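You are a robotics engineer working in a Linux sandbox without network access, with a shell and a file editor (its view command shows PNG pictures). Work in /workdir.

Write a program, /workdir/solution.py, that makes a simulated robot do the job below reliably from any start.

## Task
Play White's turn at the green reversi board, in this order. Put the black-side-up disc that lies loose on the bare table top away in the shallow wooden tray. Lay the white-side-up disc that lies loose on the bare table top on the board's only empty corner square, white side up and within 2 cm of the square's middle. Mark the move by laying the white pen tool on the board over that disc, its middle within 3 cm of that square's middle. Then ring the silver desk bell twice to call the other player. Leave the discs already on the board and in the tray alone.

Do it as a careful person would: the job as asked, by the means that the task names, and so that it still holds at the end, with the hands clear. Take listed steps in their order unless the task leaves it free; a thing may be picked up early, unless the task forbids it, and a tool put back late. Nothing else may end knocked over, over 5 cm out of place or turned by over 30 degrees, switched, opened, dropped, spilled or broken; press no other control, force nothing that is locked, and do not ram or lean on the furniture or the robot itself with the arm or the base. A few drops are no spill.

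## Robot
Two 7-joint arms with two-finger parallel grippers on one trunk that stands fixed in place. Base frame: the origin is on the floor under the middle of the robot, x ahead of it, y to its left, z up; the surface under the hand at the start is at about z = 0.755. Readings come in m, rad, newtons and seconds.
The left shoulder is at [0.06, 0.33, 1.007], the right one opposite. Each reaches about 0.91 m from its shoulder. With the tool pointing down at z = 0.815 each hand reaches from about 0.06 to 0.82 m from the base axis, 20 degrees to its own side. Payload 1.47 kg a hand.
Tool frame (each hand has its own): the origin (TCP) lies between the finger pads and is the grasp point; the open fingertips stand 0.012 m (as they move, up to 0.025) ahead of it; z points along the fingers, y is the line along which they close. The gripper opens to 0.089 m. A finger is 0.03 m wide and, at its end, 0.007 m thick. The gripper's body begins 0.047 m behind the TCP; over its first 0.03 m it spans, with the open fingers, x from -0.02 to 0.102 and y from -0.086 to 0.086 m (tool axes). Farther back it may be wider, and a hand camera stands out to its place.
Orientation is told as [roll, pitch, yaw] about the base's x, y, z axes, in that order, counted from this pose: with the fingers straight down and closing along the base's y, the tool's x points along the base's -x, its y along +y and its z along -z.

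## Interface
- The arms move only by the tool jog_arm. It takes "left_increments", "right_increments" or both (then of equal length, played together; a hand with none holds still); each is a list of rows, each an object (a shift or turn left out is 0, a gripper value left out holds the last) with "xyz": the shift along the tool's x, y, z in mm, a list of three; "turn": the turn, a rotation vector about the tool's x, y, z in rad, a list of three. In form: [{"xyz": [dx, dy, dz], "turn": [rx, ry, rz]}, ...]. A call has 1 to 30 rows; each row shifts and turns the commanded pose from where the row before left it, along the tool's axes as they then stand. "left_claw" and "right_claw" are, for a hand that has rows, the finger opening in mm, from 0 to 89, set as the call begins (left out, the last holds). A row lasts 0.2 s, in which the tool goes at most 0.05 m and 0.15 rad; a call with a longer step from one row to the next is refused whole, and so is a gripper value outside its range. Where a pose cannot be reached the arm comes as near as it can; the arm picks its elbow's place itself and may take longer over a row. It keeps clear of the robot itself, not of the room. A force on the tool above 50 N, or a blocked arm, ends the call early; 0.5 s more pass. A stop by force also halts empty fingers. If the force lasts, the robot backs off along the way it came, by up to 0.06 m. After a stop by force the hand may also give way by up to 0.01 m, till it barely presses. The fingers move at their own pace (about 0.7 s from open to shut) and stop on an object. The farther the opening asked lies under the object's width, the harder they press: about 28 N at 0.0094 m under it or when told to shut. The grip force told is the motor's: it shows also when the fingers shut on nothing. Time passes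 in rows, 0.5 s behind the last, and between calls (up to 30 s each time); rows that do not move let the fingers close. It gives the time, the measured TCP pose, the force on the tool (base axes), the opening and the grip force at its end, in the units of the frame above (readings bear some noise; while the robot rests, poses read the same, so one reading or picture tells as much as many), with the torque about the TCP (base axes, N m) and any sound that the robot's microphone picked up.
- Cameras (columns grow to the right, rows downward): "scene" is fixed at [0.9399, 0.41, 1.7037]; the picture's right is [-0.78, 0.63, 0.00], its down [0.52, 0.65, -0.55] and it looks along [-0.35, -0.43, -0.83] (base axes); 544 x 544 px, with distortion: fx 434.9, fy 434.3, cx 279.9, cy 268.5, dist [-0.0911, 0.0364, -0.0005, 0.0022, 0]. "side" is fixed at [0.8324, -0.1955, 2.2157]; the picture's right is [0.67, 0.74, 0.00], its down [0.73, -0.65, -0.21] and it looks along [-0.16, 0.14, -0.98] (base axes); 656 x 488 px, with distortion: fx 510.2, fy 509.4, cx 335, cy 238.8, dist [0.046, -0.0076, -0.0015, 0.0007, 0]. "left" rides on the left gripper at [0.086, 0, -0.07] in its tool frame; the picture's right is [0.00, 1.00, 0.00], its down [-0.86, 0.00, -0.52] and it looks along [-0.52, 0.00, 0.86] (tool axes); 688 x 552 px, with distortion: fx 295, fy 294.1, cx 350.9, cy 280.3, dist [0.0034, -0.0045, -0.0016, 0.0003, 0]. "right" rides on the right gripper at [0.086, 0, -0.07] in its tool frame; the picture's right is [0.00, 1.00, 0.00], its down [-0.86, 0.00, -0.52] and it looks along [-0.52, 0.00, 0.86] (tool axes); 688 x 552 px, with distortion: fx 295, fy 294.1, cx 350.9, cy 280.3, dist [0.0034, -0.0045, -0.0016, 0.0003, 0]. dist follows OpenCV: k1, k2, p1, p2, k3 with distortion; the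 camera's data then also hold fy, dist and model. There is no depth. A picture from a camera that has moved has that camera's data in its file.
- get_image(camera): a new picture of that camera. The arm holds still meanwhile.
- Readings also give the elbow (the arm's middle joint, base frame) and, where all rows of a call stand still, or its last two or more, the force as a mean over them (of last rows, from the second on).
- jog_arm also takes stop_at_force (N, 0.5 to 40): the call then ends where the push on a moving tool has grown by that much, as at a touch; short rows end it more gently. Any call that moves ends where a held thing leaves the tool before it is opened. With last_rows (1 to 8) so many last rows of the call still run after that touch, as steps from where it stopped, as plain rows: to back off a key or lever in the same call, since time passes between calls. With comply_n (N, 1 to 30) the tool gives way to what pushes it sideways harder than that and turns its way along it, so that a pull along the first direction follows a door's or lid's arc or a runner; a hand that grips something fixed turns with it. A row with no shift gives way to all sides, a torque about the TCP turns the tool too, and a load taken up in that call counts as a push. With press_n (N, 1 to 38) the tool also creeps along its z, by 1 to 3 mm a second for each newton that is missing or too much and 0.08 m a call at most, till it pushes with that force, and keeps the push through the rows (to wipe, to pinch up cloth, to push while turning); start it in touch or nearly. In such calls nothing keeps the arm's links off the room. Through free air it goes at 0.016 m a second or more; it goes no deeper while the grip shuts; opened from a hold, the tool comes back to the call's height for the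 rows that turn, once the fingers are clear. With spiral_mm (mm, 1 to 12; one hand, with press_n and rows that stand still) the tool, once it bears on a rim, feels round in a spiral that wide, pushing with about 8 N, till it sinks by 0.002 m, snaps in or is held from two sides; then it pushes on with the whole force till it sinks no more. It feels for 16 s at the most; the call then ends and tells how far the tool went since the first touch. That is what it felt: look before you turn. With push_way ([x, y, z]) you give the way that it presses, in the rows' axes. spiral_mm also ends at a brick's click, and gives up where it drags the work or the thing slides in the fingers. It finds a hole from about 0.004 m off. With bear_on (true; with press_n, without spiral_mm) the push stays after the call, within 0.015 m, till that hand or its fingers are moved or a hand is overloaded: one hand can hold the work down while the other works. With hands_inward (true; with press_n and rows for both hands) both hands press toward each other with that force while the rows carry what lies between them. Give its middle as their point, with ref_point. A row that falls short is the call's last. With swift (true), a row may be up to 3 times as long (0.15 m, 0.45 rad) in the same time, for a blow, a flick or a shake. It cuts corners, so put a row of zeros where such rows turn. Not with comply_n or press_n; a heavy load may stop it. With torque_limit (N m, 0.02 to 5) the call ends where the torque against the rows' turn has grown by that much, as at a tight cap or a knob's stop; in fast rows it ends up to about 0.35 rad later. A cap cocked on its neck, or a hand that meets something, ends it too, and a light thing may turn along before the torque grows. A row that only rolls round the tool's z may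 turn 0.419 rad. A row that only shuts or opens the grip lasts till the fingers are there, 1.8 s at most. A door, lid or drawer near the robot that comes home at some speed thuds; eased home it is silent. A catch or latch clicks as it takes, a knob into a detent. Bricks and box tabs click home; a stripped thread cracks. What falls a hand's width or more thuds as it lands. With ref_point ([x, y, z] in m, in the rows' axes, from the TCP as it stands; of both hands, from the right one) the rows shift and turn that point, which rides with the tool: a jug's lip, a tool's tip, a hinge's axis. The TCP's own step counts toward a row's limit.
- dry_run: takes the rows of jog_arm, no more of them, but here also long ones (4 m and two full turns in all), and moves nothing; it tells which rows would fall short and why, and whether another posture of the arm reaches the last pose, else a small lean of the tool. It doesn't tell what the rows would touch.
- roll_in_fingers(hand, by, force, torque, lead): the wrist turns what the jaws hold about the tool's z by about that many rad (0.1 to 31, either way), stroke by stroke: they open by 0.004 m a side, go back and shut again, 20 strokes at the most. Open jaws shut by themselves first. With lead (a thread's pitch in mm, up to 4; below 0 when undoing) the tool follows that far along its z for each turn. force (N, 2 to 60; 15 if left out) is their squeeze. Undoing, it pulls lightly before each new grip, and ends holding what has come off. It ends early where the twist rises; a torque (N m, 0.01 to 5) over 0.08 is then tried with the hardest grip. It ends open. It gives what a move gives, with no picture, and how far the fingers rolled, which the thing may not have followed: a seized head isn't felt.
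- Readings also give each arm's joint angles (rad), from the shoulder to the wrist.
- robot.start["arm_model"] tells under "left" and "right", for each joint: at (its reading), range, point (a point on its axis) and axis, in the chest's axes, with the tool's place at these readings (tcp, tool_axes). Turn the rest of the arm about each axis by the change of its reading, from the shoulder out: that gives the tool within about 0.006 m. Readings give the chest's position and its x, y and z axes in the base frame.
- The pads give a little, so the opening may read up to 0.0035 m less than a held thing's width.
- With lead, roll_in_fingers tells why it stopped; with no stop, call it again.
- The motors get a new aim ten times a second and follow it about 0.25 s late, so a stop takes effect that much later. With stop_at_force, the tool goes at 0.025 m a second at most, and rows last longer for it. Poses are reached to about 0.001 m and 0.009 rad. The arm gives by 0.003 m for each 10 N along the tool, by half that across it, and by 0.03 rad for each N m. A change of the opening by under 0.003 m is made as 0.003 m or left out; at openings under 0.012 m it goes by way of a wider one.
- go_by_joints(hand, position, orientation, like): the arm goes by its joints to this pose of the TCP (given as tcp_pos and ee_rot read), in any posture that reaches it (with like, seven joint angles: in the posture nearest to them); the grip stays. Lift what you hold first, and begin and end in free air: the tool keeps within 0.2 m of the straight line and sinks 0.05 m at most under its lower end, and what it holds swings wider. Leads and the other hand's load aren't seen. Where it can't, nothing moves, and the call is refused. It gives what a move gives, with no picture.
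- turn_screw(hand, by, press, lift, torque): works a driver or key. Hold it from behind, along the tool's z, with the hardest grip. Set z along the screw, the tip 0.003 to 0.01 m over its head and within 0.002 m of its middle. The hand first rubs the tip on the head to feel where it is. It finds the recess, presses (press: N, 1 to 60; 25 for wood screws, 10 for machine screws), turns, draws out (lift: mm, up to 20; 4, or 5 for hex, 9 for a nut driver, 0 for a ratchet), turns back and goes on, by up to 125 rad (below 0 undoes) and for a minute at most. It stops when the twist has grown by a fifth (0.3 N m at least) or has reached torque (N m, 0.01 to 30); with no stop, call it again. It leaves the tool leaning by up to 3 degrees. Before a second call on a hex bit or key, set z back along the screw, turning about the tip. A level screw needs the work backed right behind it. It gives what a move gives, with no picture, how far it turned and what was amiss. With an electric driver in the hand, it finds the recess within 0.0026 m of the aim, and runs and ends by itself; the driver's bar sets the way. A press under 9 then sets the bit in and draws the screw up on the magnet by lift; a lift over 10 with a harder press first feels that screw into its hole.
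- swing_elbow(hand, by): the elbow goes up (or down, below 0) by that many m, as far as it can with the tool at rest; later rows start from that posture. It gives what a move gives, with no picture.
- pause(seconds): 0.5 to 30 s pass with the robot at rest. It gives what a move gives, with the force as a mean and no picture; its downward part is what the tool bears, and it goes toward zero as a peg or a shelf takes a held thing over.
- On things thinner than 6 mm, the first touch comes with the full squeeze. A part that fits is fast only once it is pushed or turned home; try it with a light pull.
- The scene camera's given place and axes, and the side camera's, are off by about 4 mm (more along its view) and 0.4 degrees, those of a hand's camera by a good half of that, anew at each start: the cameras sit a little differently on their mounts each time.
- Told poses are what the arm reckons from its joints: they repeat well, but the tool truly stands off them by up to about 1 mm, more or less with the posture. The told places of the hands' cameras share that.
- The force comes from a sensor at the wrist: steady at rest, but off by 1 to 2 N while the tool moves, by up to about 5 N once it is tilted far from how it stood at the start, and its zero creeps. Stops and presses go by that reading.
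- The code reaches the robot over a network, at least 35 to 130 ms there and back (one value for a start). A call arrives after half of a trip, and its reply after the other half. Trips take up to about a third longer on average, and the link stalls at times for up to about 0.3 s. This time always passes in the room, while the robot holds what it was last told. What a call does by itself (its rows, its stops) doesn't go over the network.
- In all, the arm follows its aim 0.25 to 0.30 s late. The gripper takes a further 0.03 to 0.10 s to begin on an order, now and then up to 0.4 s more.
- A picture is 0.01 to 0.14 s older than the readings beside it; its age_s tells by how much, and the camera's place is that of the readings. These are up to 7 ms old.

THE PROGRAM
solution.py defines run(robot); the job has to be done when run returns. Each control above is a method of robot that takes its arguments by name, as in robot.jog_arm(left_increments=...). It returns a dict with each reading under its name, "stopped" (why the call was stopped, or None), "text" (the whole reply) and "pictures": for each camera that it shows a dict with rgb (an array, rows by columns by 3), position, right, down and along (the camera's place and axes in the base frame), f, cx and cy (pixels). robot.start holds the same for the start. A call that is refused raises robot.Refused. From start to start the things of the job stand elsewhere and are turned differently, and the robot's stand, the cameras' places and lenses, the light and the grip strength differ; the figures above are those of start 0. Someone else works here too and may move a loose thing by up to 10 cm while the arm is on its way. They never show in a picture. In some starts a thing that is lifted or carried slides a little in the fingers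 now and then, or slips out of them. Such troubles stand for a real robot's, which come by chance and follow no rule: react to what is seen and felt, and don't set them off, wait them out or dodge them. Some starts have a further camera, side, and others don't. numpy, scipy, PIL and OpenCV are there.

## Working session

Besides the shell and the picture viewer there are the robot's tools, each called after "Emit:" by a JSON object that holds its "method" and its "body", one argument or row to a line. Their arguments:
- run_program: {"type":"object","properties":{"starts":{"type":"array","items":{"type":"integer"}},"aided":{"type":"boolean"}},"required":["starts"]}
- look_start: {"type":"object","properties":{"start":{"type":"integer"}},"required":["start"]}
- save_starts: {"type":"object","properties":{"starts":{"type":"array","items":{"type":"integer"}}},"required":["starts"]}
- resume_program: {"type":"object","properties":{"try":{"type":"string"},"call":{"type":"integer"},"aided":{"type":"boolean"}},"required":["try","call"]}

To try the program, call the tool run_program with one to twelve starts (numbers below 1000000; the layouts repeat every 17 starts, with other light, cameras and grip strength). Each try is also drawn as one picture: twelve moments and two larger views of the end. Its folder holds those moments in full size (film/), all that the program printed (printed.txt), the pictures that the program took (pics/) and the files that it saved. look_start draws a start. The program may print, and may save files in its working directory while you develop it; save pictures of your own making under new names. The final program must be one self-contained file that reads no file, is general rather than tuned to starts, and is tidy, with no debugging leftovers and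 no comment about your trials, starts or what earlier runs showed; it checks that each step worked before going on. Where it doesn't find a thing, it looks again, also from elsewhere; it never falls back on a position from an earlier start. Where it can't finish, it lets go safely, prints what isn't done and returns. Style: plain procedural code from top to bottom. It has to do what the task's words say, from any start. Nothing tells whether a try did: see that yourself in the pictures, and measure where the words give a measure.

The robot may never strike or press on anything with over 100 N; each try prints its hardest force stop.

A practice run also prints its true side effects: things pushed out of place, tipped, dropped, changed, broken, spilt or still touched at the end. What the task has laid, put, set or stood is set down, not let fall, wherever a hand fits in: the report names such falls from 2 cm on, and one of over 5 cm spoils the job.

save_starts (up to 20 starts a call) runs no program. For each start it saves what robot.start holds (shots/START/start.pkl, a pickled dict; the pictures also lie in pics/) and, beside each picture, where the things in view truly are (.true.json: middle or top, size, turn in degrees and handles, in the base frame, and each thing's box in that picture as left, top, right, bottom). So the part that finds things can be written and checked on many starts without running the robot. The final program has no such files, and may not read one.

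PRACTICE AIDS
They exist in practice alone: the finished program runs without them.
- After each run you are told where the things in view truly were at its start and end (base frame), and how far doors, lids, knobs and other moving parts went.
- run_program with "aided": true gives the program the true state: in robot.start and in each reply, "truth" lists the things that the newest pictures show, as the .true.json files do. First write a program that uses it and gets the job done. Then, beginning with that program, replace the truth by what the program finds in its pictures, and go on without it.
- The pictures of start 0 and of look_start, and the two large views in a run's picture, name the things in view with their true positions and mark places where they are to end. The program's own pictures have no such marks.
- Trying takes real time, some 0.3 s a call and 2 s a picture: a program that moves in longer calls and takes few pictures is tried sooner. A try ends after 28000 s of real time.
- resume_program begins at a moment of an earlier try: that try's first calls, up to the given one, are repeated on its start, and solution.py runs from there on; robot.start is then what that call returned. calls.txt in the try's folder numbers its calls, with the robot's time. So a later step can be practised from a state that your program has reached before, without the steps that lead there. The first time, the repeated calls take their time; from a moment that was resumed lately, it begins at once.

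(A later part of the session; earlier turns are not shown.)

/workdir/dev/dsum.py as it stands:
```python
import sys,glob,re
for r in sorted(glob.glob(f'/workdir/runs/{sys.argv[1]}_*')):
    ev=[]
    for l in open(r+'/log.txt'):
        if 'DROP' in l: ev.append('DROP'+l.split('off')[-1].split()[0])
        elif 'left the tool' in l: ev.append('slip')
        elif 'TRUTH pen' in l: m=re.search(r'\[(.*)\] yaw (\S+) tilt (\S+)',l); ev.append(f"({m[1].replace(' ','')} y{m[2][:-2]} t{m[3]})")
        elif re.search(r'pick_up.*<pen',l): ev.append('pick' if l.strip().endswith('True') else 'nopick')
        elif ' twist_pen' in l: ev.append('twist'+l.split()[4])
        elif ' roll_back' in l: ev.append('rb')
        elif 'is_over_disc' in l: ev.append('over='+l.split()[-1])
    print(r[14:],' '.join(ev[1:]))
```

```bash
cd /workdir && python dev/dsum.py 040; grep -n "DROP" -A45 runs/040_start184/log.txt | grep -v "observe\|pic \|plan_grasp" | cut -c1-170 | tail -22; grep -n "pick_up.*pen" -A14 runs/040_start184/log.txt | tail -15 | cut -c1-170
```

```text
040_start176 pick DROP-0.0256 (0.505,-0.098,0.752 y-3 t19) nopick pick (0.644,-0.097,0.79 y4 t1) over=True
040_start178 pick DROP-0.0451 (0.441,-0.149,0.747 y-4 t15) pick (0.597,-0.148,0.79 y-1 t1) over=True
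040_start180 pick slip DROP-0.0344 (0.429,-0.1,0.746 y3 t13) pick (0.595,-0.095,0.79 y1 t1) over=True
040_start181 pick DROP-0.058 (0.44,-0.114,0.75 y12 t90) nopick pick (0.273,-0.061,0.735 y-90 t90) pick twist1 rb (0.277,-0.059,0.73 y-90 t0) pick (0.597,-0.099,0.79 y0 t1) over=True
040_start182 pick DROP-0.0698 (0.434,-0.1,0.746 y2 t14) pick (0.598,-0.101,0.79 y0 t1) over=True
040_start183 pick DROP-0.0732 (0.483,-0.104,0.746 y1 t14) nopick pick (0.647,-0.098,0.79 y8 t1) over=True
040_start184 pick DROP-0.02 (0.507,-0.139,0.752 y9 t20) nopick pick (0.644,-0.152,0.79 y0 t1) over=True
040_start185 pick DROP-0.0548 (0.439,-0.106,0.746 y-21 t14) pick (0.594,-0.102,0.79 y0 t1) over=True
195- 151.1    jog right 3 [0.5166, -0.1531, 0.9448] [-0.002, 0.353, -3.14] w 0.0 g 22.8 q7 0.712  
196- 152.4    jog right 3 [0.4907, -0.1522, 0.9453] [0.002, 0.001, -3.136] w 0.0889 g 0.0 q7 0.377  
198- 152.4       TRUTH pen [0.507, -0.139, 0.752] yaw 9.0 tilt 20
200- 153.3    jog right 1 [0.4661, -0.1439, 0.9448] [0.002, 0.002, -3.138] w 0.0889 g 0.1 q7 0.489  
203- 153.3 find . pen right [0.5165, -0.1533, 0.8316] -> <pen [0.493, -0.1447, 0.7249] yaw=0.172 s=1.00>
206- 154.6    jog right 2 [0.4673, -0.1494, 0.945] [0.002, 0.002, -2.969] w 0.0889 g 0.0 q7 0.319  
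209- 156.7    jog right 5 [0.5014, -0.1441, 0.7802] [0.0, -0.001, -2.971] w 0.0283 g 0.1 q7 -0.117  
211- 156.7 still_there . right <pen [0.4928, -0.1452, 0.7249] yaw=0.160 s=1.00> -> True
212- 159.9    jog right 15 [0.5013, -0.144, 0.7498] [0.0, -0.001, -2.971] w 0.0283 g 0.0 q7 -0.176  stopped in row 13 (right hand): the force on the tool changed by as mu
213- 159.9 feel_down . right [0.5017, -0.1438, 0.7249] 0.7249 -> 0.7248
215- 159.9 still_there . right <pen [0.4928, -0.1452, 0.7249] yaw=0.160 s=1.00> -> False
216- 159.9 pick_up . right <pen [0.4928, -0.1452, 0.7249] yaw=0.160 s=1.00> 3.3136 0.0000 True -> False
217- 161.6    jog right 5 [0.5014, -0.1444, 0.9444] [-0.002, 0.0, -2.971] w 0.0283 g 0.0 q7 0.155  
218- 162.5    jog right 1 [0.4679, -0.1486, 0.9446] [-0.002, 0.0, -2.972] w 0.0889 g 0.1 q7 0.325  
221- 163.4    jog right 1 [0.4673, -0.1498, 0.9447] [-0.002, -0.002, -2.972] w 0.0889 g 0.1 q7 0.325  
224- 163.4 find . pen right [0.493, -0.1447, 0.7249] -> <pen [0.4927, -0.145, 0.7249] yaw=0.163 s=1.00>
227- 164.5    jog right 1 [0.4672, -0.1498, 0.9447] [-0.002, -0.002, -2.981] w 0.0889 g 0.0 q7 0.332  
230- 166.3    jog right 5 [0.5022, -0.1439, 0.7795] [0.003, -0.002, -2.979] w 0.0289 g 0.0 q7 -0.122  
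231- 169.3    jog right 14 [0.5027, -0.1432, 0.7497] [0.002, 0.002, -2.979] w 0.0289 g 0.0 q7 -0.183  stopped in row 12 (right hand): the force on the tool changed by as 
232- 169.3 feel_down . right [0.5022, -0.1434, 0.7249] 0.7249 -> 0.7247
233- 170.1    jog right 1 [0.5021, -0.1441, 0.7505] [0.002, 0.002, -2.979] w 0.0289 g 0.1 q7 -0.182  
234- 171.3    jog right 1 [0.5021, -0.144, 0.7503] [0.004, 0.002, -2.979] w 0.0125 g 28.0 q7 -0.182  
236: 172.3 pick_up . right <pen [0.4933, -0.1448, 0.7249] yaw=0.161 s=1.00> 3.3042 0.0000 False -> True
237- 172.3 pen_roll . right <pen [0.4933, -0.1448, 0.7249] yaw=0.161 s=1.00> -> 0
238- 173.5    jog right 3 [0.5023, -0.1534, 0.7974] [-0.003, -0.002, -3.136] w 0.0125 g 28.4 q7 0.005  
239- 173.5 carry . right pen [0.5021, -0.1532, 0.7778] 3.1429 -> True
240- 175.7    jog right 8 [0.6389, -0.1538, 0.825] [-0.001, -0.003, 3.141] w 0.0125 g 27.8 q7 -0.047  
241- 175.7 carry . right pen [0.6384, -0.1531, 0.7778] 3.1429 -> True
242- 177.8    jog right 10 [0.639, -0.1531, 0.8097] [0.0, -0.004, -3.141] w 0.0125 g 28.0 q7 -0.059  stopped in row 8 (right hand): the force on the tool changed by as mu
243- 177.8 feel_down . right [0.6385, -0.1533, 0.8256] 0.7848 -> 0.7847
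244- 178.8    jog right 1 [0.6391, -0.1531, 0.8098] [0.0, -0.004, -3.141] w 0.0172 g 0.0 q7 -0.059  
245- 180.3    jog right 4 [0.6384, -0.1534, 0.9448] [0.0, -0.004, -3.141] w 0.0172 g 0.1 q7 0.017  
246- 181.7    jog right 1 [0.6124, -0.153, 0.9446] [0.0, 0.002, -3.141] w 0.0889 g 0.0 q7 0.031  
247- 181.7    pic 49 right
248- 181.7       TRUTH pen [0.644, -0.152, 0.79] yaw 0.0 tilt 1
249- 181.7 observe . . <pen [0.639, -0.1531, 0.8097] yaw=0.000 s=0.00> -> <pen [0.6259, -0.1548, 0.7844] yaw=0.001 s=0.90>
250- 182.6    jog right 1 [0.5995, -0.155, 0.9446] [0.0, 0.002, 3.141] w 0.0889 g 0.1 q7 0.04  
```

```bash
cd /workdir && cp dev/main.py dev/main_v9.py && cp dev/main.py solution.py && md5sum solution.py && wc -l solution.py && python -c "import solution" && (python -m pyflakes solution.py 2>/dev/null; grep -n "truth\|open(\|pickle\|_log\|TODO" solution.py; awk 'length>120' solution.py; grep -n "print(" solution.py)
```

```text
9f3f2c15b3da7398ce4833680f0d9b30  solution.py
1221 solution.py
1215:            print(f'Stopped: {trouble}. Not done: ' + '; '.join(name for name, _ in STEPS[number:]) + '.')
1218:        print("White's turn is played.")
```

Emit:
{"method": "run_program", "body": {
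  "starts": [1025,1026,1027,1028,1029,1030,1031,1032,1033,1034,1035,1036]
}}

```text
start 1025: the program ran to its end; ended at 174 s after 119 calls; force stops 0; side effects: none; picture: runs/041_start1025/film.png
truly, at the start (base frame, m): reversi disc middle [0.448, 0.172, 0.728], turned -108.0 degrees; disc tray top [0.595, 0.2, 0.729], turned -90.0 degrees; reversi disc middle [0.443, 0.027, 0.728], turned -19.0 degrees; board square a eight top [0.653, -0.053, 0.778], turned -90.0 degrees; pen tool middle [0.372, -0.011, 0.73], turned -90.0 degrees; reversi board middle [0.8, -0.2, 0.769], turned -90.0 degrees; bell plunger middle [0.79, 0.17, 0.783], slid to -0.0 (shut 0.0, open 0.005); reversi disc middle [0.651, -0.178, 0.781], turned -171.0 degrees; reversi disc middle [0.652, -0.139, 0.781], turned 78.0 degrees; reversi disc middle [0.654, -0.221, 0.781], turned -60.0 degrees; reversi disc middle [0.579, 0.2, 0.733], turned -40.0 degrees; reversi disc middle [0.651, -0.263, 0.781], turned -23.0 degrees; disc tray middle [0.595, 0.2, 0.733], turned -90.0 degrees; reversi disc middle [0.693, -0.137, 0.781], turned -70.0 degrees; reversi disc middle [0.694, -0.18, 0.781], turned 41.0 degrees; reversi disc middle [0.653, -0.304, 0.781], turned 51.0 degrees
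truly, at the end (base frame, m): reversi disc middle [0.618, 0.199, 0.733], turned -108.0 degrees; disc tray top [0.595, 0.2, 0.729], turned -90.0 degrees; reversi disc middle [0.658, -0.053, 0.781], turned -20.0 degrees; board square a eight top [0.653, -0.053, 0.778], turned -90.0 degrees; pen tool middle [0.646, -0.051, 0.79], turned 0.0 degrees; reversi board middle [0.8, -0.2, 0.769], turned -90.0 degrees; bell plunger middle [0.791, 0.17, 0.783], slid to -0.0 (shut 0.0, open 0.005); hand gel cap middle [0.558, -0.58, 0.805], turned -70.0 degrees; hand gel bottle middle [0.558, -0.58, 0.764], turned -70.0 degrees; tablet middle [0.658, -0.607, 0.801], turned -118.0 degrees; tablet stand middle [0.658, -0.607, 0.775], turned -118.0 degrees; reversi disc middle [0.655, -0.349, 0.781], turned 88.0 degrees; reversi disc middle [0.653, -0.304, 0.781], turned 51.0 degrees; reversi disc middle [0.696, -0.35, 0.781], turned -77.0 degrees
truly, parts that move: bell plunger slides from 0 (shut) to 5 (open) mm: -0 at the start, -0 to 4.8 on the way, -0 at the end; black clock key slides from 0 (shut) to 4 (open) mm: -0 at the start, -0 to -0 on the way, -0 at the end; zero key slides from 0 (shut) to 2 (open) mm: -0 at the start, -0 to -0 on the way, -0 at the end; count key slides from 0 (shut) to 3 (open) mm: -0 at the start, -0 to -0 on the way, -0 at the end
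White's turn is played.

start 1026: the program ran to its end; ended at 186 s after 122 calls; force stops 0; side effects: none; picture: runs/041_start1026/film.png
truly, at the start (base frame, m): reversi disc middle [0.377, 0.124, 0.728], turned 132.0 degrees; disc tray top [0.595, 0.15, 0.729], turned -90.0 degrees; reversi disc middle [0.44, 0.0, 0.728], turned -90.0 degrees; board square a eight top [0.653, -0.103, 0.778], turned -90.0 degrees; pen tool middle [0.323, -0.063, 0.73], turned -90.0 degrees; reversi board middle [0.8, -0.25, 0.769], turned -90.0 degrees; bell plunger middle [0.79, 0.12, 0.783], slid to -0.0 (shut 0.0, open 0.005); reversi disc middle [0.651, -0.228, 0.781], turned -171.0 degrees; reversi disc middle [0.652, -0.189, 0.781], turned 78.0 degrees; reversi disc middle [0.654, -0.271, 0.781], turned -60.0 degrees; reversi disc middle [0.651, -0.313, 0.781], turned -23.0 degrees; reversi disc middle [0.694, -0.23, 0.781], turned 41.0 degrees; reversi disc middle [0.693, -0.187, 0.781], turned -70.0 degrees; reversi disc middle [0.695, -0.269, 0.781], turned 115.0 degrees; reversi disc middle [0.653, -0.354, 0.781], turned 51.0 degrees; reversi disc middle [0.695, -0.143, 0.781], turned 179.0 degrees
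truly, at the end (base frame, m): reversi disc middle [0.618, 0.151, 0.733], turned 132.0 degrees; disc tray top [0.595, 0.15, 0.729], turned -90.0 degrees; reversi disc middle [0.661, -0.104, 0.781], turned -90.0 degrees; board square a eight top [0.653, -0.103, 0.778], turned -90.0 degrees; pen tool middle [0.65, -0.098, 0.79], turned 0.0 degrees; reversi board middle [0.8, -0.25, 0.769], turned -90.0 degrees; bell plunger middle [0.791, 0.12, 0.783], slid to -0.0 (shut 0.0, open 0.005); hand gel cap middle [0.558, -0.63, 0.805], turned -70.0 degrees; hand gel bottle middle [0.558, -0.63, 0.764], turned -70.0 degrees; tablet middle [0.658, -0.657, 0.801], turned -118.0 degrees; reversi disc middle [0.655, -0.399, 0.781], turned 88.0 degrees; reversi disc middle [0.653, -0.354, 0.781], turned 51.0 degrees; tablet stand middle [0.658, -0.657, 0.775], turned -118.0 degrees; reversi disc middle [0.651, -0.313, 0.781], turned -23.0 degrees; reversi disc middle [0.696, -0.4, 0.781], turned -77.0 degrees; black clock key middle [0.402, -0.896, 0.779], slid to -0.0 (shut 0.0, open 0.004)
truly, parts that move: bell plunger slides from 0 (shut) to 5 (open) mm: -0 at the start, -0 to 4.7 on the way, -0 at the end; black clock key slides from 0 (shut) to 4 (open) mm: -0 at the start, -0 to -0 on the way, -0 at the end; zero key slides from 0 (shut) to 2 (open) mm: -0 at the start, -0 to -0 on the way, -0 at the end; count key slides from 0 (shut) to 3 (open) mm: -0 at the start, -0 to -0 on the way, -0 at the end
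White's turn is played.

start 1027: the program ran to its end; ended at 188 s after 128 calls; force stops 0; side effects: none; picture: runs/041_start1027/film.png
truly, at the start (base frame, m): reversi disc middle [0.39, 0.11, 0.728], turned -90.0 degrees; disc tray top [0.545, 0.15, 0.729], turned -90.0 degrees; reversi disc middle [0.425, 0.032, 0.728], turned -82.0 degrees; board square a eight top [0.603, -0.103, 0.778], turned -90.0 degrees; pen tool middle [0.353, -0.051, 0.73], turned -90.0 degrees; reversi board middle [0.75, -0.25, 0.769], turned -90.0 degrees; bell plunger middle [0.74, 0.12, 0.783], slid to -0.0 (shut 0.0, open 0.005); reversi disc middle [0.563, 0.2, 0.733], turned -90.0 degrees; reversi disc middle [0.529, 0.15, 0.733], turned -40.0 degrees; disc tray middle [0.545, 0.15, 0.733], turned -90.0 degrees; reversi disc middle [0.602, -0.189, 0.781], turned 78.0 degrees; reversi disc middle [0.601, -0.228, 0.781], turned -171.0 degrees; reversi disc middle [0.562, 0.1, 0.733], turned 10.0 degrees; reversi disc middle [0.645, -0.143, 0.781], turned 179.0 degrees; reversi disc middle [0.643, -0.186, 0.781], turned -70.0 degrees; reversi disc middle [0.604, -0.27, 0.781], turned -60.0 degrees
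truly, at the end (base frame, m): reversi disc middle [0.568, 0.149, 0.733], turned -90.0 degrees; disc tray top [0.545, 0.15, 0.729], turned -90.0 degrees; reversi disc middle [0.609, -0.104, 0.781], turned -82.0 degrees; board square a eight top [0.603, -0.103, 0.778], turned -90.0 degrees; pen tool middle [0.597, -0.1, 0.79], turned 0.0 degrees; reversi board middle [0.75, -0.25, 0.769], turned -90.0 degrees; bell plunger middle [0.741, 0.12, 0.783], slid to -0.0 (shut 0.0, open 0.005); hand gel cap middle [0.508, -0.63, 0.805], turned -70.0 degrees; hand gel bottle middle [0.508, -0.63, 0.764], turned -70.0 degrees; tablet middle [0.608, -0.656, 0.801], turned -118.0 degrees; reversi disc middle [0.605, -0.399, 0.781], turned 88.0 degrees; reversi disc middle [0.604, -0.354, 0.781], turned 51.0 degrees; tablet stand middle [0.609, -0.657, 0.775], turned -118.0 degrees; reversi disc middle [0.646, -0.399, 0.781], turned -77.0 degrees; reversi disc middle [0.601, -0.313, 0.781], turned -23.0 degrees; reversi disc middle [0.645, -0.357, 0.781], turned 14.0 degrees
truly, parts that move: bell plunger slides from 0 (shut) to 5 (open) mm: -0 at the start, -0 to 4.8 on the way, -0 at the end; zero key slides from 0 (shut) to 2 (open) mm: -0 at the start, -0 to -0 on the way, -0 at the end; count key slides from 0 (shut) to 3 (open) mm: -0 at the start, -0 to -0 on the way, -0 at the end
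White's turn is played.

start 1028: the program ran to its end; ended at 182 s after 115 calls; force stops 0; side effects: none; picture: runs/041_start1028/film.png
truly, at the start (base frame, m): reversi disc middle [0.353, 0.021, 0.728], turned -146.0 degrees; disc tray top [0.545, 0.1, 0.729], turned -90.0 degrees; reversi disc middle [0.415, -0.051, 0.728], turned -136.0 degrees; board square a eight top [0.603, -0.153, 0.778], turned -90.0 degrees; pen tool middle [0.338, -0.113, 0.73], turned -90.0 degrees; reversi board middle [0.75, -0.3, 0.769], turned -90.0 degrees; bell plunger middle [0.74, 0.07, 0.783], slid to -0.0 (shut 0.0, open 0.005); reversi disc middle [0.602, -0.239, 0.781], turned 78.0 degrees; reversi disc middle [0.601, -0.278, 0.781], turned -171.0 degrees; reversi disc middle [0.604, -0.321, 0.781], turned -60.0 degrees; reversi disc middle [0.643, -0.237, 0.781], turned -70.0 degrees; reversi disc middle [0.645, -0.193, 0.781], turned 179.0 degrees; reversi disc middle [0.644, -0.28, 0.781], turned 41.0 degrees; reversi disc middle [0.601, -0.363, 0.781], turned -23.0 degrees; reversi disc middle [0.645, -0.319, 0.781], turned 115.0 degrees; reversi disc middle [0.603, -0.404, 0.781], turned 51.0 degrees
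truly, at the end (base frame, m): reversi disc middle [0.566, 0.1, 0.733], turned -143.0 degrees; disc tray top [0.545, 0.1, 0.729], turned -90.0 degrees; reversi disc middle [0.61, -0.153, 0.781], turned -136.0 degrees; board square a eight top [0.603, -0.153, 0.778], turned -90.0 degrees; pen tool middle [0.599, -0.149, 0.79], turned 0.0 degrees; reversi board middle [0.75, -0.3, 0.769], turned -90.0 degrees; bell plunger middle [0.741, 0.07, 0.783], slid to -0.0 (shut 0.0, open 0.005); hand gel cap middle [0.508, -0.68, 0.805], turned -70.0 degrees; hand gel bottle middle [0.508, -0.68, 0.764], turned -70.0 degrees; reversi disc middle [0.605, -0.449, 0.781], turned 88.0 degrees; reversi disc middle [0.603, -0.404, 0.781], turned 51.0 degrees; reversi disc middle [0.601, -0.363, 0.781], turned -23.0 degrees; reversi disc middle [0.646, -0.45, 0.781], turned -77.0 degrees; tablet middle [0.608, -0.707, 0.801], turned -118.0 degrees; reversi disc middle [0.645, -0.407, 0.781], turned 14.0 degrees; reversi disc middle [0.604, -0.321, 0.781], turned -60.0 degrees
truly, parts that move: bell plunger slides from 0 (shut) to 5 (open) mm: -0 at the start, -0 to 4.9 on the way, -0 at the end; zero key slides from 0 (shut) to 2 (open) mm: -0 at the start, -0 to -0 on the way, -0 at the end; count key slides from 0 (shut) to 3 (open) mm: -0 at the start, -0 to -0 on the way, -0 at the end
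White's turn is played.

start 1029: the program ran to its end; ended at 178 s after 132 calls; force stops 0; side effects: none; picture: runs/041_start1029/film.png
truly, at the start (base frame, m): reversi disc middle [0.328, 0.127, 0.728], turned 163.0 degrees; disc tray top [0.545, 0.15, 0.729], turned -90.0 degrees; reversi disc middle [0.406, 0.021, 0.728], turned 176.0 degrees; board square a eight top [0.603, -0.103, 0.778], turned -90.0 degrees; pen tool middle [0.257, -0.073, 0.73], turned -90.0 degrees; reversi board middle [0.75, -0.25, 0.769], turned -90.0 degrees; bell plunger middle [0.74, 0.12, 0.783], slid to -0.0 (shut 0.0, open 0.005); reversi disc middle [0.602, -0.189, 0.781], turned 78.0 degrees; reversi disc middle [0.601, -0.228, 0.781], turned -171.0 degrees; reversi disc middle [0.645, -0.143, 0.781], turned 179.0 degrees; reversi disc middle [0.643, -0.187, 0.781], turned -70.0 degrees; reversi disc middle [0.604, -0.271, 0.781], turned -60.0 degrees; reversi disc middle [0.644, -0.23, 0.781], turned 41.0 degrees; reversi disc middle [0.601, -0.313, 0.781], turned -23.0 degrees; reversi disc middle [0.645, -0.269, 0.781], turned 115.0 degrees; reversi disc middle [0.687, -0.186, 0.781], turned 142.0 degrees
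truly, at the end (base frame, m): reversi disc middle [0.569, 0.151, 0.733], turned 163.0 degrees; disc tray top [0.545, 0.15, 0.729], turned -90.0 degrees; reversi disc middle [0.609, -0.103, 0.781], turned 175.0 degrees; board square a eight top [0.603, -0.103, 0.778], turned -90.0 degrees; pen tool middle [0.598, -0.1, 0.79], turned 0.0 degrees; reversi board middle [0.75, -0.25, 0.769], turned -90.0 degrees; bell plunger middle [0.741, 0.12, 0.783], slid to -0.0 (shut 0.0, open 0.005); hand gel cap middle [0.508, -0.63, 0.805], turned -70.0 degrees; hand gel bottle middle [0.508, -0.63, 0.764], turned -70.0 degrees; tablet middle [0.608, -0.657, 0.801], turned -118.0 degrees; reversi disc middle [0.605, -0.399, 0.781], turned 88.0 degrees; reversi disc middle [0.603, -0.354, 0.781], turned 51.0 degrees; tablet stand middle [0.608, -0.657, 0.775], turned -118.0 degrees; reversi disc middle [0.646, -0.4, 0.781], turned -77.0 degrees; reversi disc middle [0.601, -0.313, 0.781], turned -23.0 degrees; reversi disc middle [0.645, -0.357, 0.781], turned 14.0 degrees
truly, parts that move: bell plunger slides from 0 (shut) to 5 (open) mm: -0 at the start, -0 to 5 on the way, -0 at the end; zero key slides from 0 (shut) to 2 (open) mm: -0 at the start, -0 to -0 on the way, -0 at the end; count key slides from 0 (shut) to 3 (open) mm: -0 at the start, -0 to -0 on the way, -0 at the end
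White's turn is played.

start 1030: the program ran to its end; ended at 171 s after 119 calls; force stops 0; side effects: none; picture: runs/041_start1030/film.png
truly, at the start (base frame, m): reversi disc middle [0.381, 0.132, 0.728], turned 2.0 degrees; disc tray top [0.545, 0.15, 0.729], turned -90.0 degrees; reversi disc middle [0.448, 0.031, 0.728], turned 123.0 degrees; board square a eight top [0.603, -0.103, 0.778], turned -90.0 degrees; pen tool middle [0.276, -0.07, 0.73], turned -90.0 degrees; reversi board middle [0.75, -0.25, 0.769], turned -90.0 degrees; bell plunger middle [0.74, 0.12, 0.783], slid to -0.0 (shut 0.0, open 0.005); reversi disc middle [0.563, 0.2, 0.733], turned -90.0 degrees; reversi disc middle [0.529, 0.15, 0.733], turned -40.0 degrees; reversi disc middle [0.602, -0.189, 0.781], turned 78.0 degrees; disc tray middle [0.545, 0.15, 0.733], turned -90.0 degrees; reversi disc middle [0.601, -0.228, 0.781], turned -171.0 degrees; reversi disc middle [0.604, -0.271, 0.781], turned -60.0 degrees; reversi disc middle [0.643, -0.187, 0.781], turned -70.0 degrees; reversi disc middle [0.645, -0.143, 0.781], turned 179.0 degrees; reversi disc middle [0.562, 0.1, 0.733], turned 10.0 degrees
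truly, at the end (base frame, m): reversi disc middle [0.568, 0.149, 0.733], turned 2.0 degrees; disc tray top [0.545, 0.15, 0.729], turned -90.0 degrees; reversi disc middle [0.609, -0.103, 0.781], turned 103.0 degrees; board square a eight top [0.603, -0.103, 0.778], turned -90.0 degrees; pen tool middle [0.6, -0.1, 0.79], turned 0.0 degrees; reversi board middle [0.75, -0.25, 0.769], turned -90.0 degrees; bell plunger middle [0.74, 0.12, 0.783], slid to -0.0 (shut 0.0, open 0.005); hand gel cap middle [0.508, -0.63, 0.805], turned -70.0 degrees; hand gel bottle middle [0.508, -0.63, 0.764], turned -70.0 degrees; tablet middle [0.608, -0.657, 0.801], turned -118.0 degrees; reversi disc middle [0.605, -0.399, 0.781], turned 88.0 degrees; reversi disc middle [0.603, -0.354, 0.781], turned 51.0 degrees; tablet stand middle [0.608, -0.657, 0.775], turned -118.0 degrees; reversi disc middle [0.646, -0.4, 0.781], turned -77.0 degrees; reversi disc middle [0.601, -0.313, 0.781], turned -23.0 degrees; reversi disc middle [0.645, -0.357, 0.781], turned 14.0 degrees
truly, parts that move: bell plunger slides from 0 (shut) to 5 (open) mm: -0 at the start, -0 to 4.9 on the way, -0 at the end; zero key slides from 0 (shut) to 2 (open) mm: -0 at the start, -0 to -0 on the way, -0 at the end; count key slides from 0 (shut) to 3 (open) mm: -0 at the start, -0 to -0 on the way, -0 at the end
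White's turn is played.

start 1031: the program ran to its end; ended at 182 s after 119 calls; force stops 0; side effects: none; picture: runs/041_start1031/film.png
truly, at the start (base frame, m): reversi disc middle [0.416, 0.129, 0.728], turned -177.0 degrees; disc tray top [0.545, 0.15, 0.729], turned -90.0 degrees; reversi disc middle [0.394, -0.019, 0.728], turned 109.0 degrees; board square a eight top [0.603, -0.103, 0.778], turned -90.0 degrees; pen tool middle [0.277, -0.058, 0.73], turned -90.0 degrees; reversi board middle [0.75, -0.25, 0.769], turned -90.0 degrees; bell plunger middle [0.74, 0.12, 0.783], slid to -0.0 (shut 0.0, open 0.005); reversi disc middle [0.529, 0.15, 0.733], turned -40.0 degrees; disc tray middle [0.545, 0.15, 0.733], turned -90.0 degrees; reversi disc middle [0.563, 0.2, 0.733], turned -90.0 degrees; reversi disc middle [0.562, 0.1, 0.733], turned 10.0 degrees; reversi disc middle [0.602, -0.189, 0.781], turned 78.0 degrees; reversi disc middle [0.601, -0.228, 0.781], turned -171.0 degrees; reversi disc middle [0.645, -0.143, 0.781], turned 179.0 degrees; reversi disc middle [0.643, -0.186, 0.781], turned -70.0 degrees; reversi disc middle [0.604, -0.27, 0.781], turned -60.0 degrees
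truly, at the end (base frame, m): reversi disc middle [0.567, 0.15, 0.733], turned -176.0 degrees; disc tray top [0.545, 0.15, 0.729], turned -90.0 degrees; reversi disc middle [0.61, -0.102, 0.781], turned 110.0 degrees; board square a eight top [0.603, -0.103, 0.778], turned -90.0 degrees; pen tool middle [0.6, -0.098, 0.79], turned 0.0 degrees; reversi board middle [0.75, -0.25, 0.769], turned -90.0 degrees; bell plunger middle [0.741, 0.12, 0.783], slid to -0.0 (shut 0.0, open 0.005); hand gel cap middle [0.508, -0.63, 0.805], turned -70.0 degrees; hand gel bottle middle [0.508, -0.63, 0.764], turned -70.0 degrees; tablet middle [0.608, -0.656, 0.801], turned -118.0 degrees; reversi disc middle [0.605, -0.399, 0.781], turned 88.0 degrees; reversi disc middle [0.604, -0.354, 0.781], turned 51.0 degrees; tablet stand middle [0.609, -0.657, 0.775], turned -118.0 degrees; reversi disc middle [0.646, -0.399, 0.781], turned -77.0 degrees; reversi disc middle [0.601, -0.313, 0.781], turned -23.0 degrees; reversi disc middle [0.645, -0.357, 0.781], turned 14.0 degrees
truly, parts that move: bell plunger slides from 0 (shut) to 5 (open) mm: -0 at the start, -0 to 4.8 on the way, -0 at the end; zero key slides from 0 (shut) to 2 (open) mm: -0 at the start, -0 to -0 on the way, -0 at the end; count key slides from 0 (shut) to 3 (open) mm: -0 at the start, -0 to -0 on the way, -0 at the end
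White's turn is played.

start 1032: the program ran to its end; ended at 206 s after 140 calls; force stops 0; side effects: none; picture: runs/041_start1032/film.png
truly, at the start (base frame, m): reversi disc middle [0.41, 0.133, 0.728], turned 93.0 degrees; disc tray top [0.545, 0.15, 0.729], turned -90.0 degrees; reversi disc middle [0.392, -0.026, 0.728], turned 124.0 degrees; board square a eight top [0.603, -0.103, 0.778], turned -90.0 degrees; pen tool middle [0.286, -0.061, 0.73], turned -90.0 degrees; reversi board middle [0.75, -0.25, 0.769], turned -90.0 degrees; bell plunger middle [0.74, 0.12, 0.783], slid to -0.0 (shut 0.0, open 0.005); reversi disc middle [0.602, -0.189, 0.781], turned 78.0 degrees; reversi disc middle [0.601, -0.228, 0.781], turned -171.0 degrees; reversi disc middle [0.604, -0.271, 0.781], turned -60.0 degrees; reversi disc middle [0.643, -0.187, 0.781], turned -70.0 degrees; reversi disc middle [0.644, -0.23, 0.781], turned 41.0 degrees; reversi disc middle [0.601, -0.313, 0.781], turned -23.0 degrees; reversi disc middle [0.645, -0.143, 0.781], turned 179.0 degrees; reversi disc middle [0.645, -0.269, 0.781], turned 115.0 degrees; reversi disc middle [0.647, -0.311, 0.781], turned -134.0 degrees
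truly, at the end (base frame, m): reversi disc middle [0.568, 0.149, 0.733], turned 93.0 degrees; disc tray top [0.545, 0.15, 0.729], turned -90.0 degrees; reversi disc middle [0.609, -0.102, 0.781], turned -155.0 degrees; board square a eight top [0.603, -0.103, 0.778], turned -90.0 degrees; pen tool middle [0.597, -0.098, 0.79], turned 0.0 degrees; reversi board middle [0.75, -0.25, 0.769], turned -90.0 degrees; bell plunger middle [0.74, 0.12, 0.783], slid to -0.0 (shut 0.0, open 0.005); hand gel cap middle [0.508, -0.63, 0.805], turned -70.0 degrees; hand gel bottle middle [0.508, -0.63, 0.764], turned -70.0 degrees; tablet middle [0.608, -0.657, 0.801], turned -118.0 degrees; reversi disc middle [0.605, -0.399, 0.781], turned 88.0 degrees; reversi disc middle [0.603, -0.354, 0.781], turned 51.0 degrees; tablet stand middle [0.608, -0.657, 0.775], turned -118.0 degrees; reversi disc middle [0.646, -0.4, 0.781], turned -77.0 degrees; reversi disc middle [0.601, -0.313, 0.781], turned -23.0 degrees; reversi disc middle [0.645, -0.357, 0.781], turned 14.0 degrees
truly, parts that move: bell plunger slides from 0 (shut) to 5 (open) mm: -0 at the start, -0 to 4.7 on the way, -0 at the end; zero key slides from 0 (shut) to 2 (open) mm: -0 at the start, -0 to -0 on the way, -0 at the end; count key slides from 0 (shut) to 3 (open) mm: -0 at the start, -0 to -0 on the way, -0 at the end
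White's turn is played.

start 1033: the program ran to its end; ended at 186 s after 117 calls; force stops 0; side effects: none; picture: runs/041_start1033/film.png
truly, at the start (base frame, m): reversi disc middle [0.412, 0.117, 0.728], turned 152.0 degrees; disc tray top [0.595, 0.15, 0.729], turned -90.0 degrees; reversi disc middle [0.496, 0.047, 0.728], turned 53.0 degrees; board square a eight top [0.653, -0.103, 0.778], turned -90.0 degrees; pen tool middle [0.384, -0.057, 0.73], turned -90.0 degrees; reversi board middle [0.8, -0.25, 0.769], turned -90.0 degrees; bell plunger middle [0.79, 0.12, 0.783], slid to -0.0 (shut 0.0, open 0.005); reversi disc middle [0.652, -0.189, 0.781], turned 78.0 degrees; reversi disc middle [0.651, -0.228, 0.781], turned -171.0 degrees; reversi disc middle [0.695, -0.143, 0.781], turned 179.0 degrees; reversi disc middle [0.693, -0.187, 0.781], turned -70.0 degrees; reversi disc middle [0.694, -0.23, 0.781], turned 41.0 degrees; reversi disc middle [0.654, -0.271, 0.781], turned -60.0 degrees; reversi disc middle [0.737, -0.186, 0.781], turned 142.0 degrees; reversi disc middle [0.695, -0.269, 0.781], turned 115.0 degrees; reversi disc middle [0.579, 0.15, 0.733], turned -40.0 degrees
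truly, at the end (base frame, m): reversi disc middle [0.617, 0.15, 0.733], turned 152.0 degrees; disc tray top [0.595, 0.15, 0.729], turned -90.0 degrees; reversi disc middle [0.659, -0.102, 0.781], turned 53.0 degrees; board square a eight top [0.653, -0.103, 0.778], turned -90.0 degrees; pen tool middle [0.649, -0.098, 0.79], turned 0.0 degrees; reversi board middle [0.8, -0.25, 0.769], turned -90.0 degrees; bell plunger middle [0.791, 0.119, 0.783], slid to -0.0 (shut 0.0, open 0.005); hand gel cap middle [0.558, -0.63, 0.805], turned -70.0 degrees; hand gel bottle middle [0.558, -0.63, 0.764], turned -70.0 degrees; tablet middle [0.658, -0.657, 0.801], turned -118.0 degrees; reversi disc middle [0.655, -0.399, 0.781], turned 88.0 degrees; reversi disc middle [0.653, -0.354, 0.781], turned 51.0 degrees; tablet stand middle [0.658, -0.657, 0.775], turned -118.0 degrees; reversi disc middle [0.651, -0.313, 0.781], turned -23.0 degrees; reversi disc middle [0.696, -0.4, 0.781], turned -77.0 degrees; black clock key middle [0.402, -0.896, 0.779], slid to -0.0 (shut 0.0, open 0.004)
truly, parts that move: bell plunger slides from 0 (shut) to 5 (open) mm: -0 at the start, -0 to 4.9 on the way, -0 at the end; black clock key slides from 0 (shut) to 4 (open) mm: -0 at the start, -0 to -0 on the way, -0 at the end; zero key slides from 0 (shut) to 2 (open) mm: -0 at the start, -0 to -0 on the way, -0 at the end; count key slides from 0 (shut) to 3 (open) mm: -0 at the start, -0 to -0 on the way, -0 at the end
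White's turn is played.

start 1034: the program ran to its end; ended at 176 s after 117 calls; force stops 0; side effects: none; picture: runs/041_start1034/film.png
truly, at the start (base frame, m): reversi disc middle [0.435, 0.081, 0.728], turned 73.0 degrees; disc tray top [0.595, 0.1, 0.729], turned -90.0 degrees; reversi disc middle [0.449, -0.041, 0.728], turned 92.0 degrees; board square a eight top [0.653, -0.153, 0.778], turned -90.0 degrees; pen tool middle [0.402, -0.115, 0.73], turned -90.0 degrees; reversi board middle [0.8, -0.3, 0.769], turned -90.0 degrees; bell plunger middle [0.79, 0.07, 0.783], slid to -0.0 (shut 0.0, open 0.005); reversi disc middle [0.652, -0.239, 0.781], turned 78.0 degrees; reversi disc middle [0.651, -0.278, 0.781], turned -171.0 degrees; reversi disc middle [0.693, -0.237, 0.781], turned -70.0 degrees; reversi disc middle [0.695, -0.193, 0.781], turned 179.0 degrees; reversi disc middle [0.694, -0.28, 0.781], turned 41.0 degrees; reversi disc middle [0.654, -0.321, 0.781], turned -60.0 degrees; reversi disc middle [0.737, -0.236, 0.781], turned 142.0 degrees; reversi disc middle [0.695, -0.319, 0.781], turned 115.0 degrees; reversi disc middle [0.741, -0.278, 0.781], turned -144.0 degrees
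truly, at the end (base frame, m): reversi disc middle [0.618, 0.099, 0.733], turned 73.0 degrees; disc tray top [0.595, 0.1, 0.729], turned -90.0 degrees; reversi disc middle [0.659, -0.153, 0.781], turned 92.0 degrees; board square a eight top [0.653, -0.153, 0.778], turned -90.0 degrees; pen tool middle [0.647, -0.15, 0.79], turned 0.0 degrees; reversi board middle [0.8, -0.3, 0.769], turned -90.0 degrees; bell plunger middle [0.791, 0.069, 0.783], slid to -0.0 (shut 0.0, open 0.005); hand gel cap middle [0.558, -0.68, 0.805], turned -70.0 degrees; hand gel bottle middle [0.558, -0.68, 0.764], turned -70.0 degrees; reversi disc middle [0.655, -0.449, 0.781], turned 88.0 degrees; reversi disc middle [0.653, -0.404, 0.781], turned 51.0 degrees; reversi disc middle [0.651, -0.363, 0.781], turned -23.0 degrees; tablet middle [0.658, -0.707, 0.801], turned -118.0 degrees; reversi disc middle [0.696, -0.45, 0.781], turned -77.0 degrees; reversi disc middle [0.654, -0.321, 0.781], turned -60.0 degrees; reversi disc middle [0.695, -0.407, 0.781], turned 14.0 degrees
truly, parts that move: bell plunger slides from 0 (shut) to 5 (open) mm: -0 at the start, -0 to 5 on the way, -0 at the end; zero key slides from 0 (shut) to 2 (open) mm: -0 at the start, -0 to -0 on the way, -0 at the end; count key slides from 0 (shut) to 3 (open) mm: -0 at the start, -0 to -0 on the way, -0 at the end
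White's turn is played.

start 1035: the program ran to its end; ended at 191 s after 125 calls; force stops 0; side effects: none; picture: runs/041_start1035/film.png
truly, at the start (base frame, m): reversi disc middle [0.313, 0.09, 0.728], turned -119.0 degrees; disc tray top [0.545, 0.15, 0.729], turned -90.0 degrees; reversi disc middle [0.41, 0.001, 0.728], turned 116.0 degrees; board square a eight top [0.603, -0.103, 0.778], turned -90.0 degrees; pen tool middle [0.294, -0.071, 0.73], turned -90.0 degrees; reversi board middle [0.75, -0.25, 0.769], turned -90.0 degrees; bell plunger middle [0.74, 0.12, 0.783], slid to -0.0 (shut 0.0, open 0.005); reversi disc middle [0.602, -0.189, 0.781], turned 78.0 degrees; reversi disc middle [0.601, -0.228, 0.781], turned -171.0 degrees; reversi disc middle [0.643, -0.187, 0.781], turned -70.0 degrees; reversi disc middle [0.645, -0.143, 0.781], turned 179.0 degrees; reversi disc middle [0.644, -0.23, 0.781], turned 41.0 degrees; reversi disc middle [0.604, -0.271, 0.781], turned -60.0 degrees; reversi disc middle [0.687, -0.186, 0.781], turned 142.0 degrees; reversi disc middle [0.645, -0.269, 0.781], turned 115.0 degrees; reversi disc middle [0.691, -0.228, 0.781], turned -144.0 degrees
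truly, at the end (base frame, m): reversi disc middle [0.568, 0.149, 0.733], turned -119.0 degrees; disc tray top [0.545, 0.15, 0.729], turned -90.0 degrees; reversi disc middle [0.61, -0.104, 0.781], turned 116.0 degrees; board square a eight top [0.603, -0.103, 0.778], turned -90.0 degrees; pen tool middle [0.599, -0.101, 0.79], turned 0.0 degrees; reversi board middle [0.75, -0.25, 0.769], turned -90.0 degrees; bell plunger middle [0.74, 0.12, 0.783], slid to -0.0 (shut 0.0, open 0.005); hand gel cap middle [0.508, -0.63, 0.805], turned -70.0 degrees; hand gel bottle middle [0.508, -0.63, 0.764], turned -70.0 degrees; tablet middle [0.608, -0.657, 0.801], turned -118.0 degrees; reversi disc middle [0.605, -0.399, 0.781], turned 88.0 degrees; reversi disc middle [0.603, -0.354, 0.781], turned 51.0 degrees; tablet stand middle [0.608, -0.657, 0.775], turned -118.0 degrees; reversi disc middle [0.646, -0.4, 0.781], turned -77.0 degrees; reversi disc middle [0.601, -0.313, 0.781], turned -23.0 degrees; reversi disc middle [0.645, -0.357, 0.781], turned 14.0 degrees
truly, parts that move: bell plunger slides from 0 (shut) to 5 (open) mm: -0 at the start, -0 to 4.9 on the way, -0 at the end; zero key slides from 0 (shut) to 2 (open) mm: -0 at the start, -0 to -0 on the way, -0 at the end; count key slides from 0 (shut) to 3 (open) mm: -0 at the start, -0 to -0 on the way, -0 at the end
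White's turn is played.

start 1036: the program ran to its end; ended at 178 s after 124 calls; force stops 0; side effects: none; picture: runs/041_start1036/film.png
truly, at the start (base frame, m): reversi disc middle [0.358, 0.152, 0.728], turned -86.0 degrees; disc tray top [0.545, 0.2, 0.729], turned -90.0 degrees; reversi disc middle [0.387, 0.042, 0.728], turned 84.0 degrees; board square a eight top [0.603, -0.053, 0.778], turned -90.0 degrees; pen tool middle [0.34, 0.0, 0.73], turned -90.0 degrees; reversi board middle [0.75, -0.2, 0.769], turned -90.0 degrees; bell plunger middle [0.74, 0.17, 0.783], slid to -0.0 (shut 0.0, open 0.005); reversi disc middle [0.563, 0.25, 0.733], turned -90.0 degrees; reversi disc middle [0.602, -0.139, 0.781], turned 78.0 degrees; reversi disc middle [0.601, -0.178, 0.781], turned -171.0 degrees; reversi disc middle [0.529, 0.2, 0.733], turned -40.0 degrees; disc tray middle [0.545, 0.2, 0.733], turned -90.0 degrees; reversi disc middle [0.604, -0.221, 0.781], turned -60.0 degrees; reversi disc middle [0.643, -0.137, 0.781], turned -70.0 degrees; reversi disc middle [0.562, 0.15, 0.733], turned 10.0 degrees; reversi disc middle [0.601, -0.263, 0.781], turned -23.0 degrees
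truly, at the end (base frame, m): reversi disc middle [0.568, 0.2, 0.733], turned -84.0 degrees; disc tray top [0.545, 0.2, 0.729], turned -90.0 degrees; reversi disc middle [0.609, -0.054, 0.781], turned 83.0 degrees; board square a eight top [0.603, -0.053, 0.778], turned -90.0 degrees; pen tool middle [0.596, -0.05, 0.79], turned 0.0 degrees; reversi board middle [0.75, -0.2, 0.769], turned -90.0 degrees; bell plunger middle [0.74, 0.17, 0.783], slid to -0.0 (shut 0.0, open 0.005); hand gel cap middle [0.508, -0.58, 0.805], turned -70.0 degrees; hand gel bottle middle [0.508, -0.58, 0.764], turned -70.0 degrees; tablet middle [0.608, -0.607, 0.801], turned -118.0 degrees; tablet stand middle [0.608, -0.607, 0.775], turned -118.0 degrees; reversi disc middle [0.605, -0.349, 0.781], turned 88.0 degrees; black clock key middle [0.352, -0.846, 0.779], slid to -0.0 (shut 0.0, open 0.004); reversi disc middle [0.603, -0.304, 0.781], turned 51.0 degrees; reversi disc middle [0.646, -0.35, 0.781], turned -77.0 degrees; reversi disc middle [0.601, -0.263, 0.781], turned -23.0 degrees
truly, parts that move: bell plunger slides from 0 (shut) to 5 (open) mm: -0 at the start, -0 to 4.8 on the way, -0 at the end; black clock key slides from 0 (shut) to 4 (open) mm: -0 at the start, -0 to -0 on the way, -0 at the end; zero key slides from 0 (shut) to 2 (open) mm: -0 at the start, -0 to -0 on the way, -0 at the end; count key slides from 0 (shut) to 3 (open) mm: -0 at the start, -0 to -0 on the way, -0 at the end
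White's turn is played.
```

```bash
cd /workdir && cat dev/ends.py; cat dev/seq.py; python dev/ends.py 041; python dev/seq.py 041; grep -n "click" runs/041_start1025/calls.txt | cut -c1-300 | head -5; sed -n 20,24p runs/041_start1025/calls.txt | cut -c1-300
```

```text
import sys,glob,json,numpy as np,cv2,re
sys.path.insert(0,'/workdir/dev'); import main as M
tiles=[]
for d in sorted(glob.glob(f'/workdir/runs/{sys.argv[1]}_*'),key=lambda f:int(re.search(r'start(\d+)',f)[1])):
    f=sorted(glob.glob(d+'/pics/*_right.png'))[-1]
    im=cv2.imread(f)[10:290,210:490]; im=cv2.resize(im,(320,320),interpolation=cv2.INTER_CUBIC)
    cv2.putText(im,d.split('start')[1],(4,20),0,0.7,(0,0,255),2); tiles.append(im)
while len(tiles)%4: tiles.append(tiles[0]*0)
cv2.imwrite('/workdir/m0.png',np.vstack([np.hstack(tiles[i:i+4]) for i in range(0,len(tiles),4)]))
import sys,glob,re
for d in sorted(glob.glob(f'/workdir/runs/{sys.argv[1]}_*'),key=lambda f:int(re.search(r'start(\d+)',f)[1])):
    import json
    pics=[f for f in sorted(glob.glob(d+'/pics/*.json')) if not f.split('/')[-1].startswith('000')]
    L=[l.split() for l in open(d+'/calls.txt')]; out=[]; k=0; n=0
    for w in L:
        if w[-1]=='jog_arm': n+=1
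        else:
            z=json.load(open(pics[k]))['position'][2]; name=pics[k].split('/')[-1][:5]; k+=1
            if n>=5: out.append(f'[{n} jogs]')
            if z<0.9 or n>=5: out.append(name+('v' if z<0.9 else ''))
            n=0
    print(d.split('start')[1],' '.join(out),f'[{n} jogs]')
1025 039_lv 041_lv [8 jogs] 052_l 084_rv 087_rv [8 jogs] 098_r 110_rv 112_rv [9 jogs] 124_r [9 jogs]
1026 047_lv 050_lv [8 jogs] 061_l 089_rv 091_rv [8 jogs] 103_r 115_rv 117_rv [9 jogs] 129_r [9 jogs]
1027 040_lv 042_lv [8 jogs] 053_l 085_rv 088_rv [8 jogs] 099_r 111_rv 121_rv 123_rv [9 jogs] 135_r [9 jogs]
1028 044_lv 046_lv [8 jogs] 057_l 081_rv 083_rv [8 jogs] 094_r 106_rv 108_rv [9 jogs] 120_r [9 jogs]
1029 041_lv 043_lv [8 jogs] 054_l 080_rv 090_rv 093_rv [8 jogs] 104_r 115_rv 118_rv [9 jogs] 129_r [7 jogs] 146_l [7 jogs]
1030 047_lv 050_lv [8 jogs] 061_l 085_rv 088_rv [8 jogs] 099_r 111_rv 113_rv [9 jogs] 125_r [9 jogs]
1031 045_lv 047_lv [8 jogs] 058_l 086_rv 088_rv [8 jogs] 099_r 111_rv 113_rv [9 jogs] 125_r [9 jogs]
1032 052_lv 055_lv [8 jogs] 066_l 092_rv 094_rv [6 jogs] 102_r 109_rv 112_rv [8 jogs] 122_r 133_rv 135_rv [9 jogs] 147_r [9 jogs]
1033 043_lv 046_lv [8 jogs] 057_l 083_rv 085_rv [8 jogs] 097_r 109_rv 111_rv [9 jogs] 123_r [9 jogs]
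1034 044_lv 046_lv [8 jogs] 058_l 083_rv 085_rv [8 jogs] 096_r 108_rv 110_rv [9 jogs] 122_r [9 jogs]
1035 052_lv 055_lv [8 jogs] 066_l 092_rv 094_rv [8 jogs] 105_r 116_rv 119_rv [9 jogs] 130_r [9 jogs]
1036 038_lv 040_lv [8 jogs] 052_l 078_rv 080_rv [8 jogs] 091_r 103_rv 115_rv 118_rv [9 jogs] 129_r [9 jogs]
20 29.1 s get_image
21 31.6 s jog_arm
22 31.7 s get_image
23 37.2 s jog_arm
24 37.2 s get_image
```

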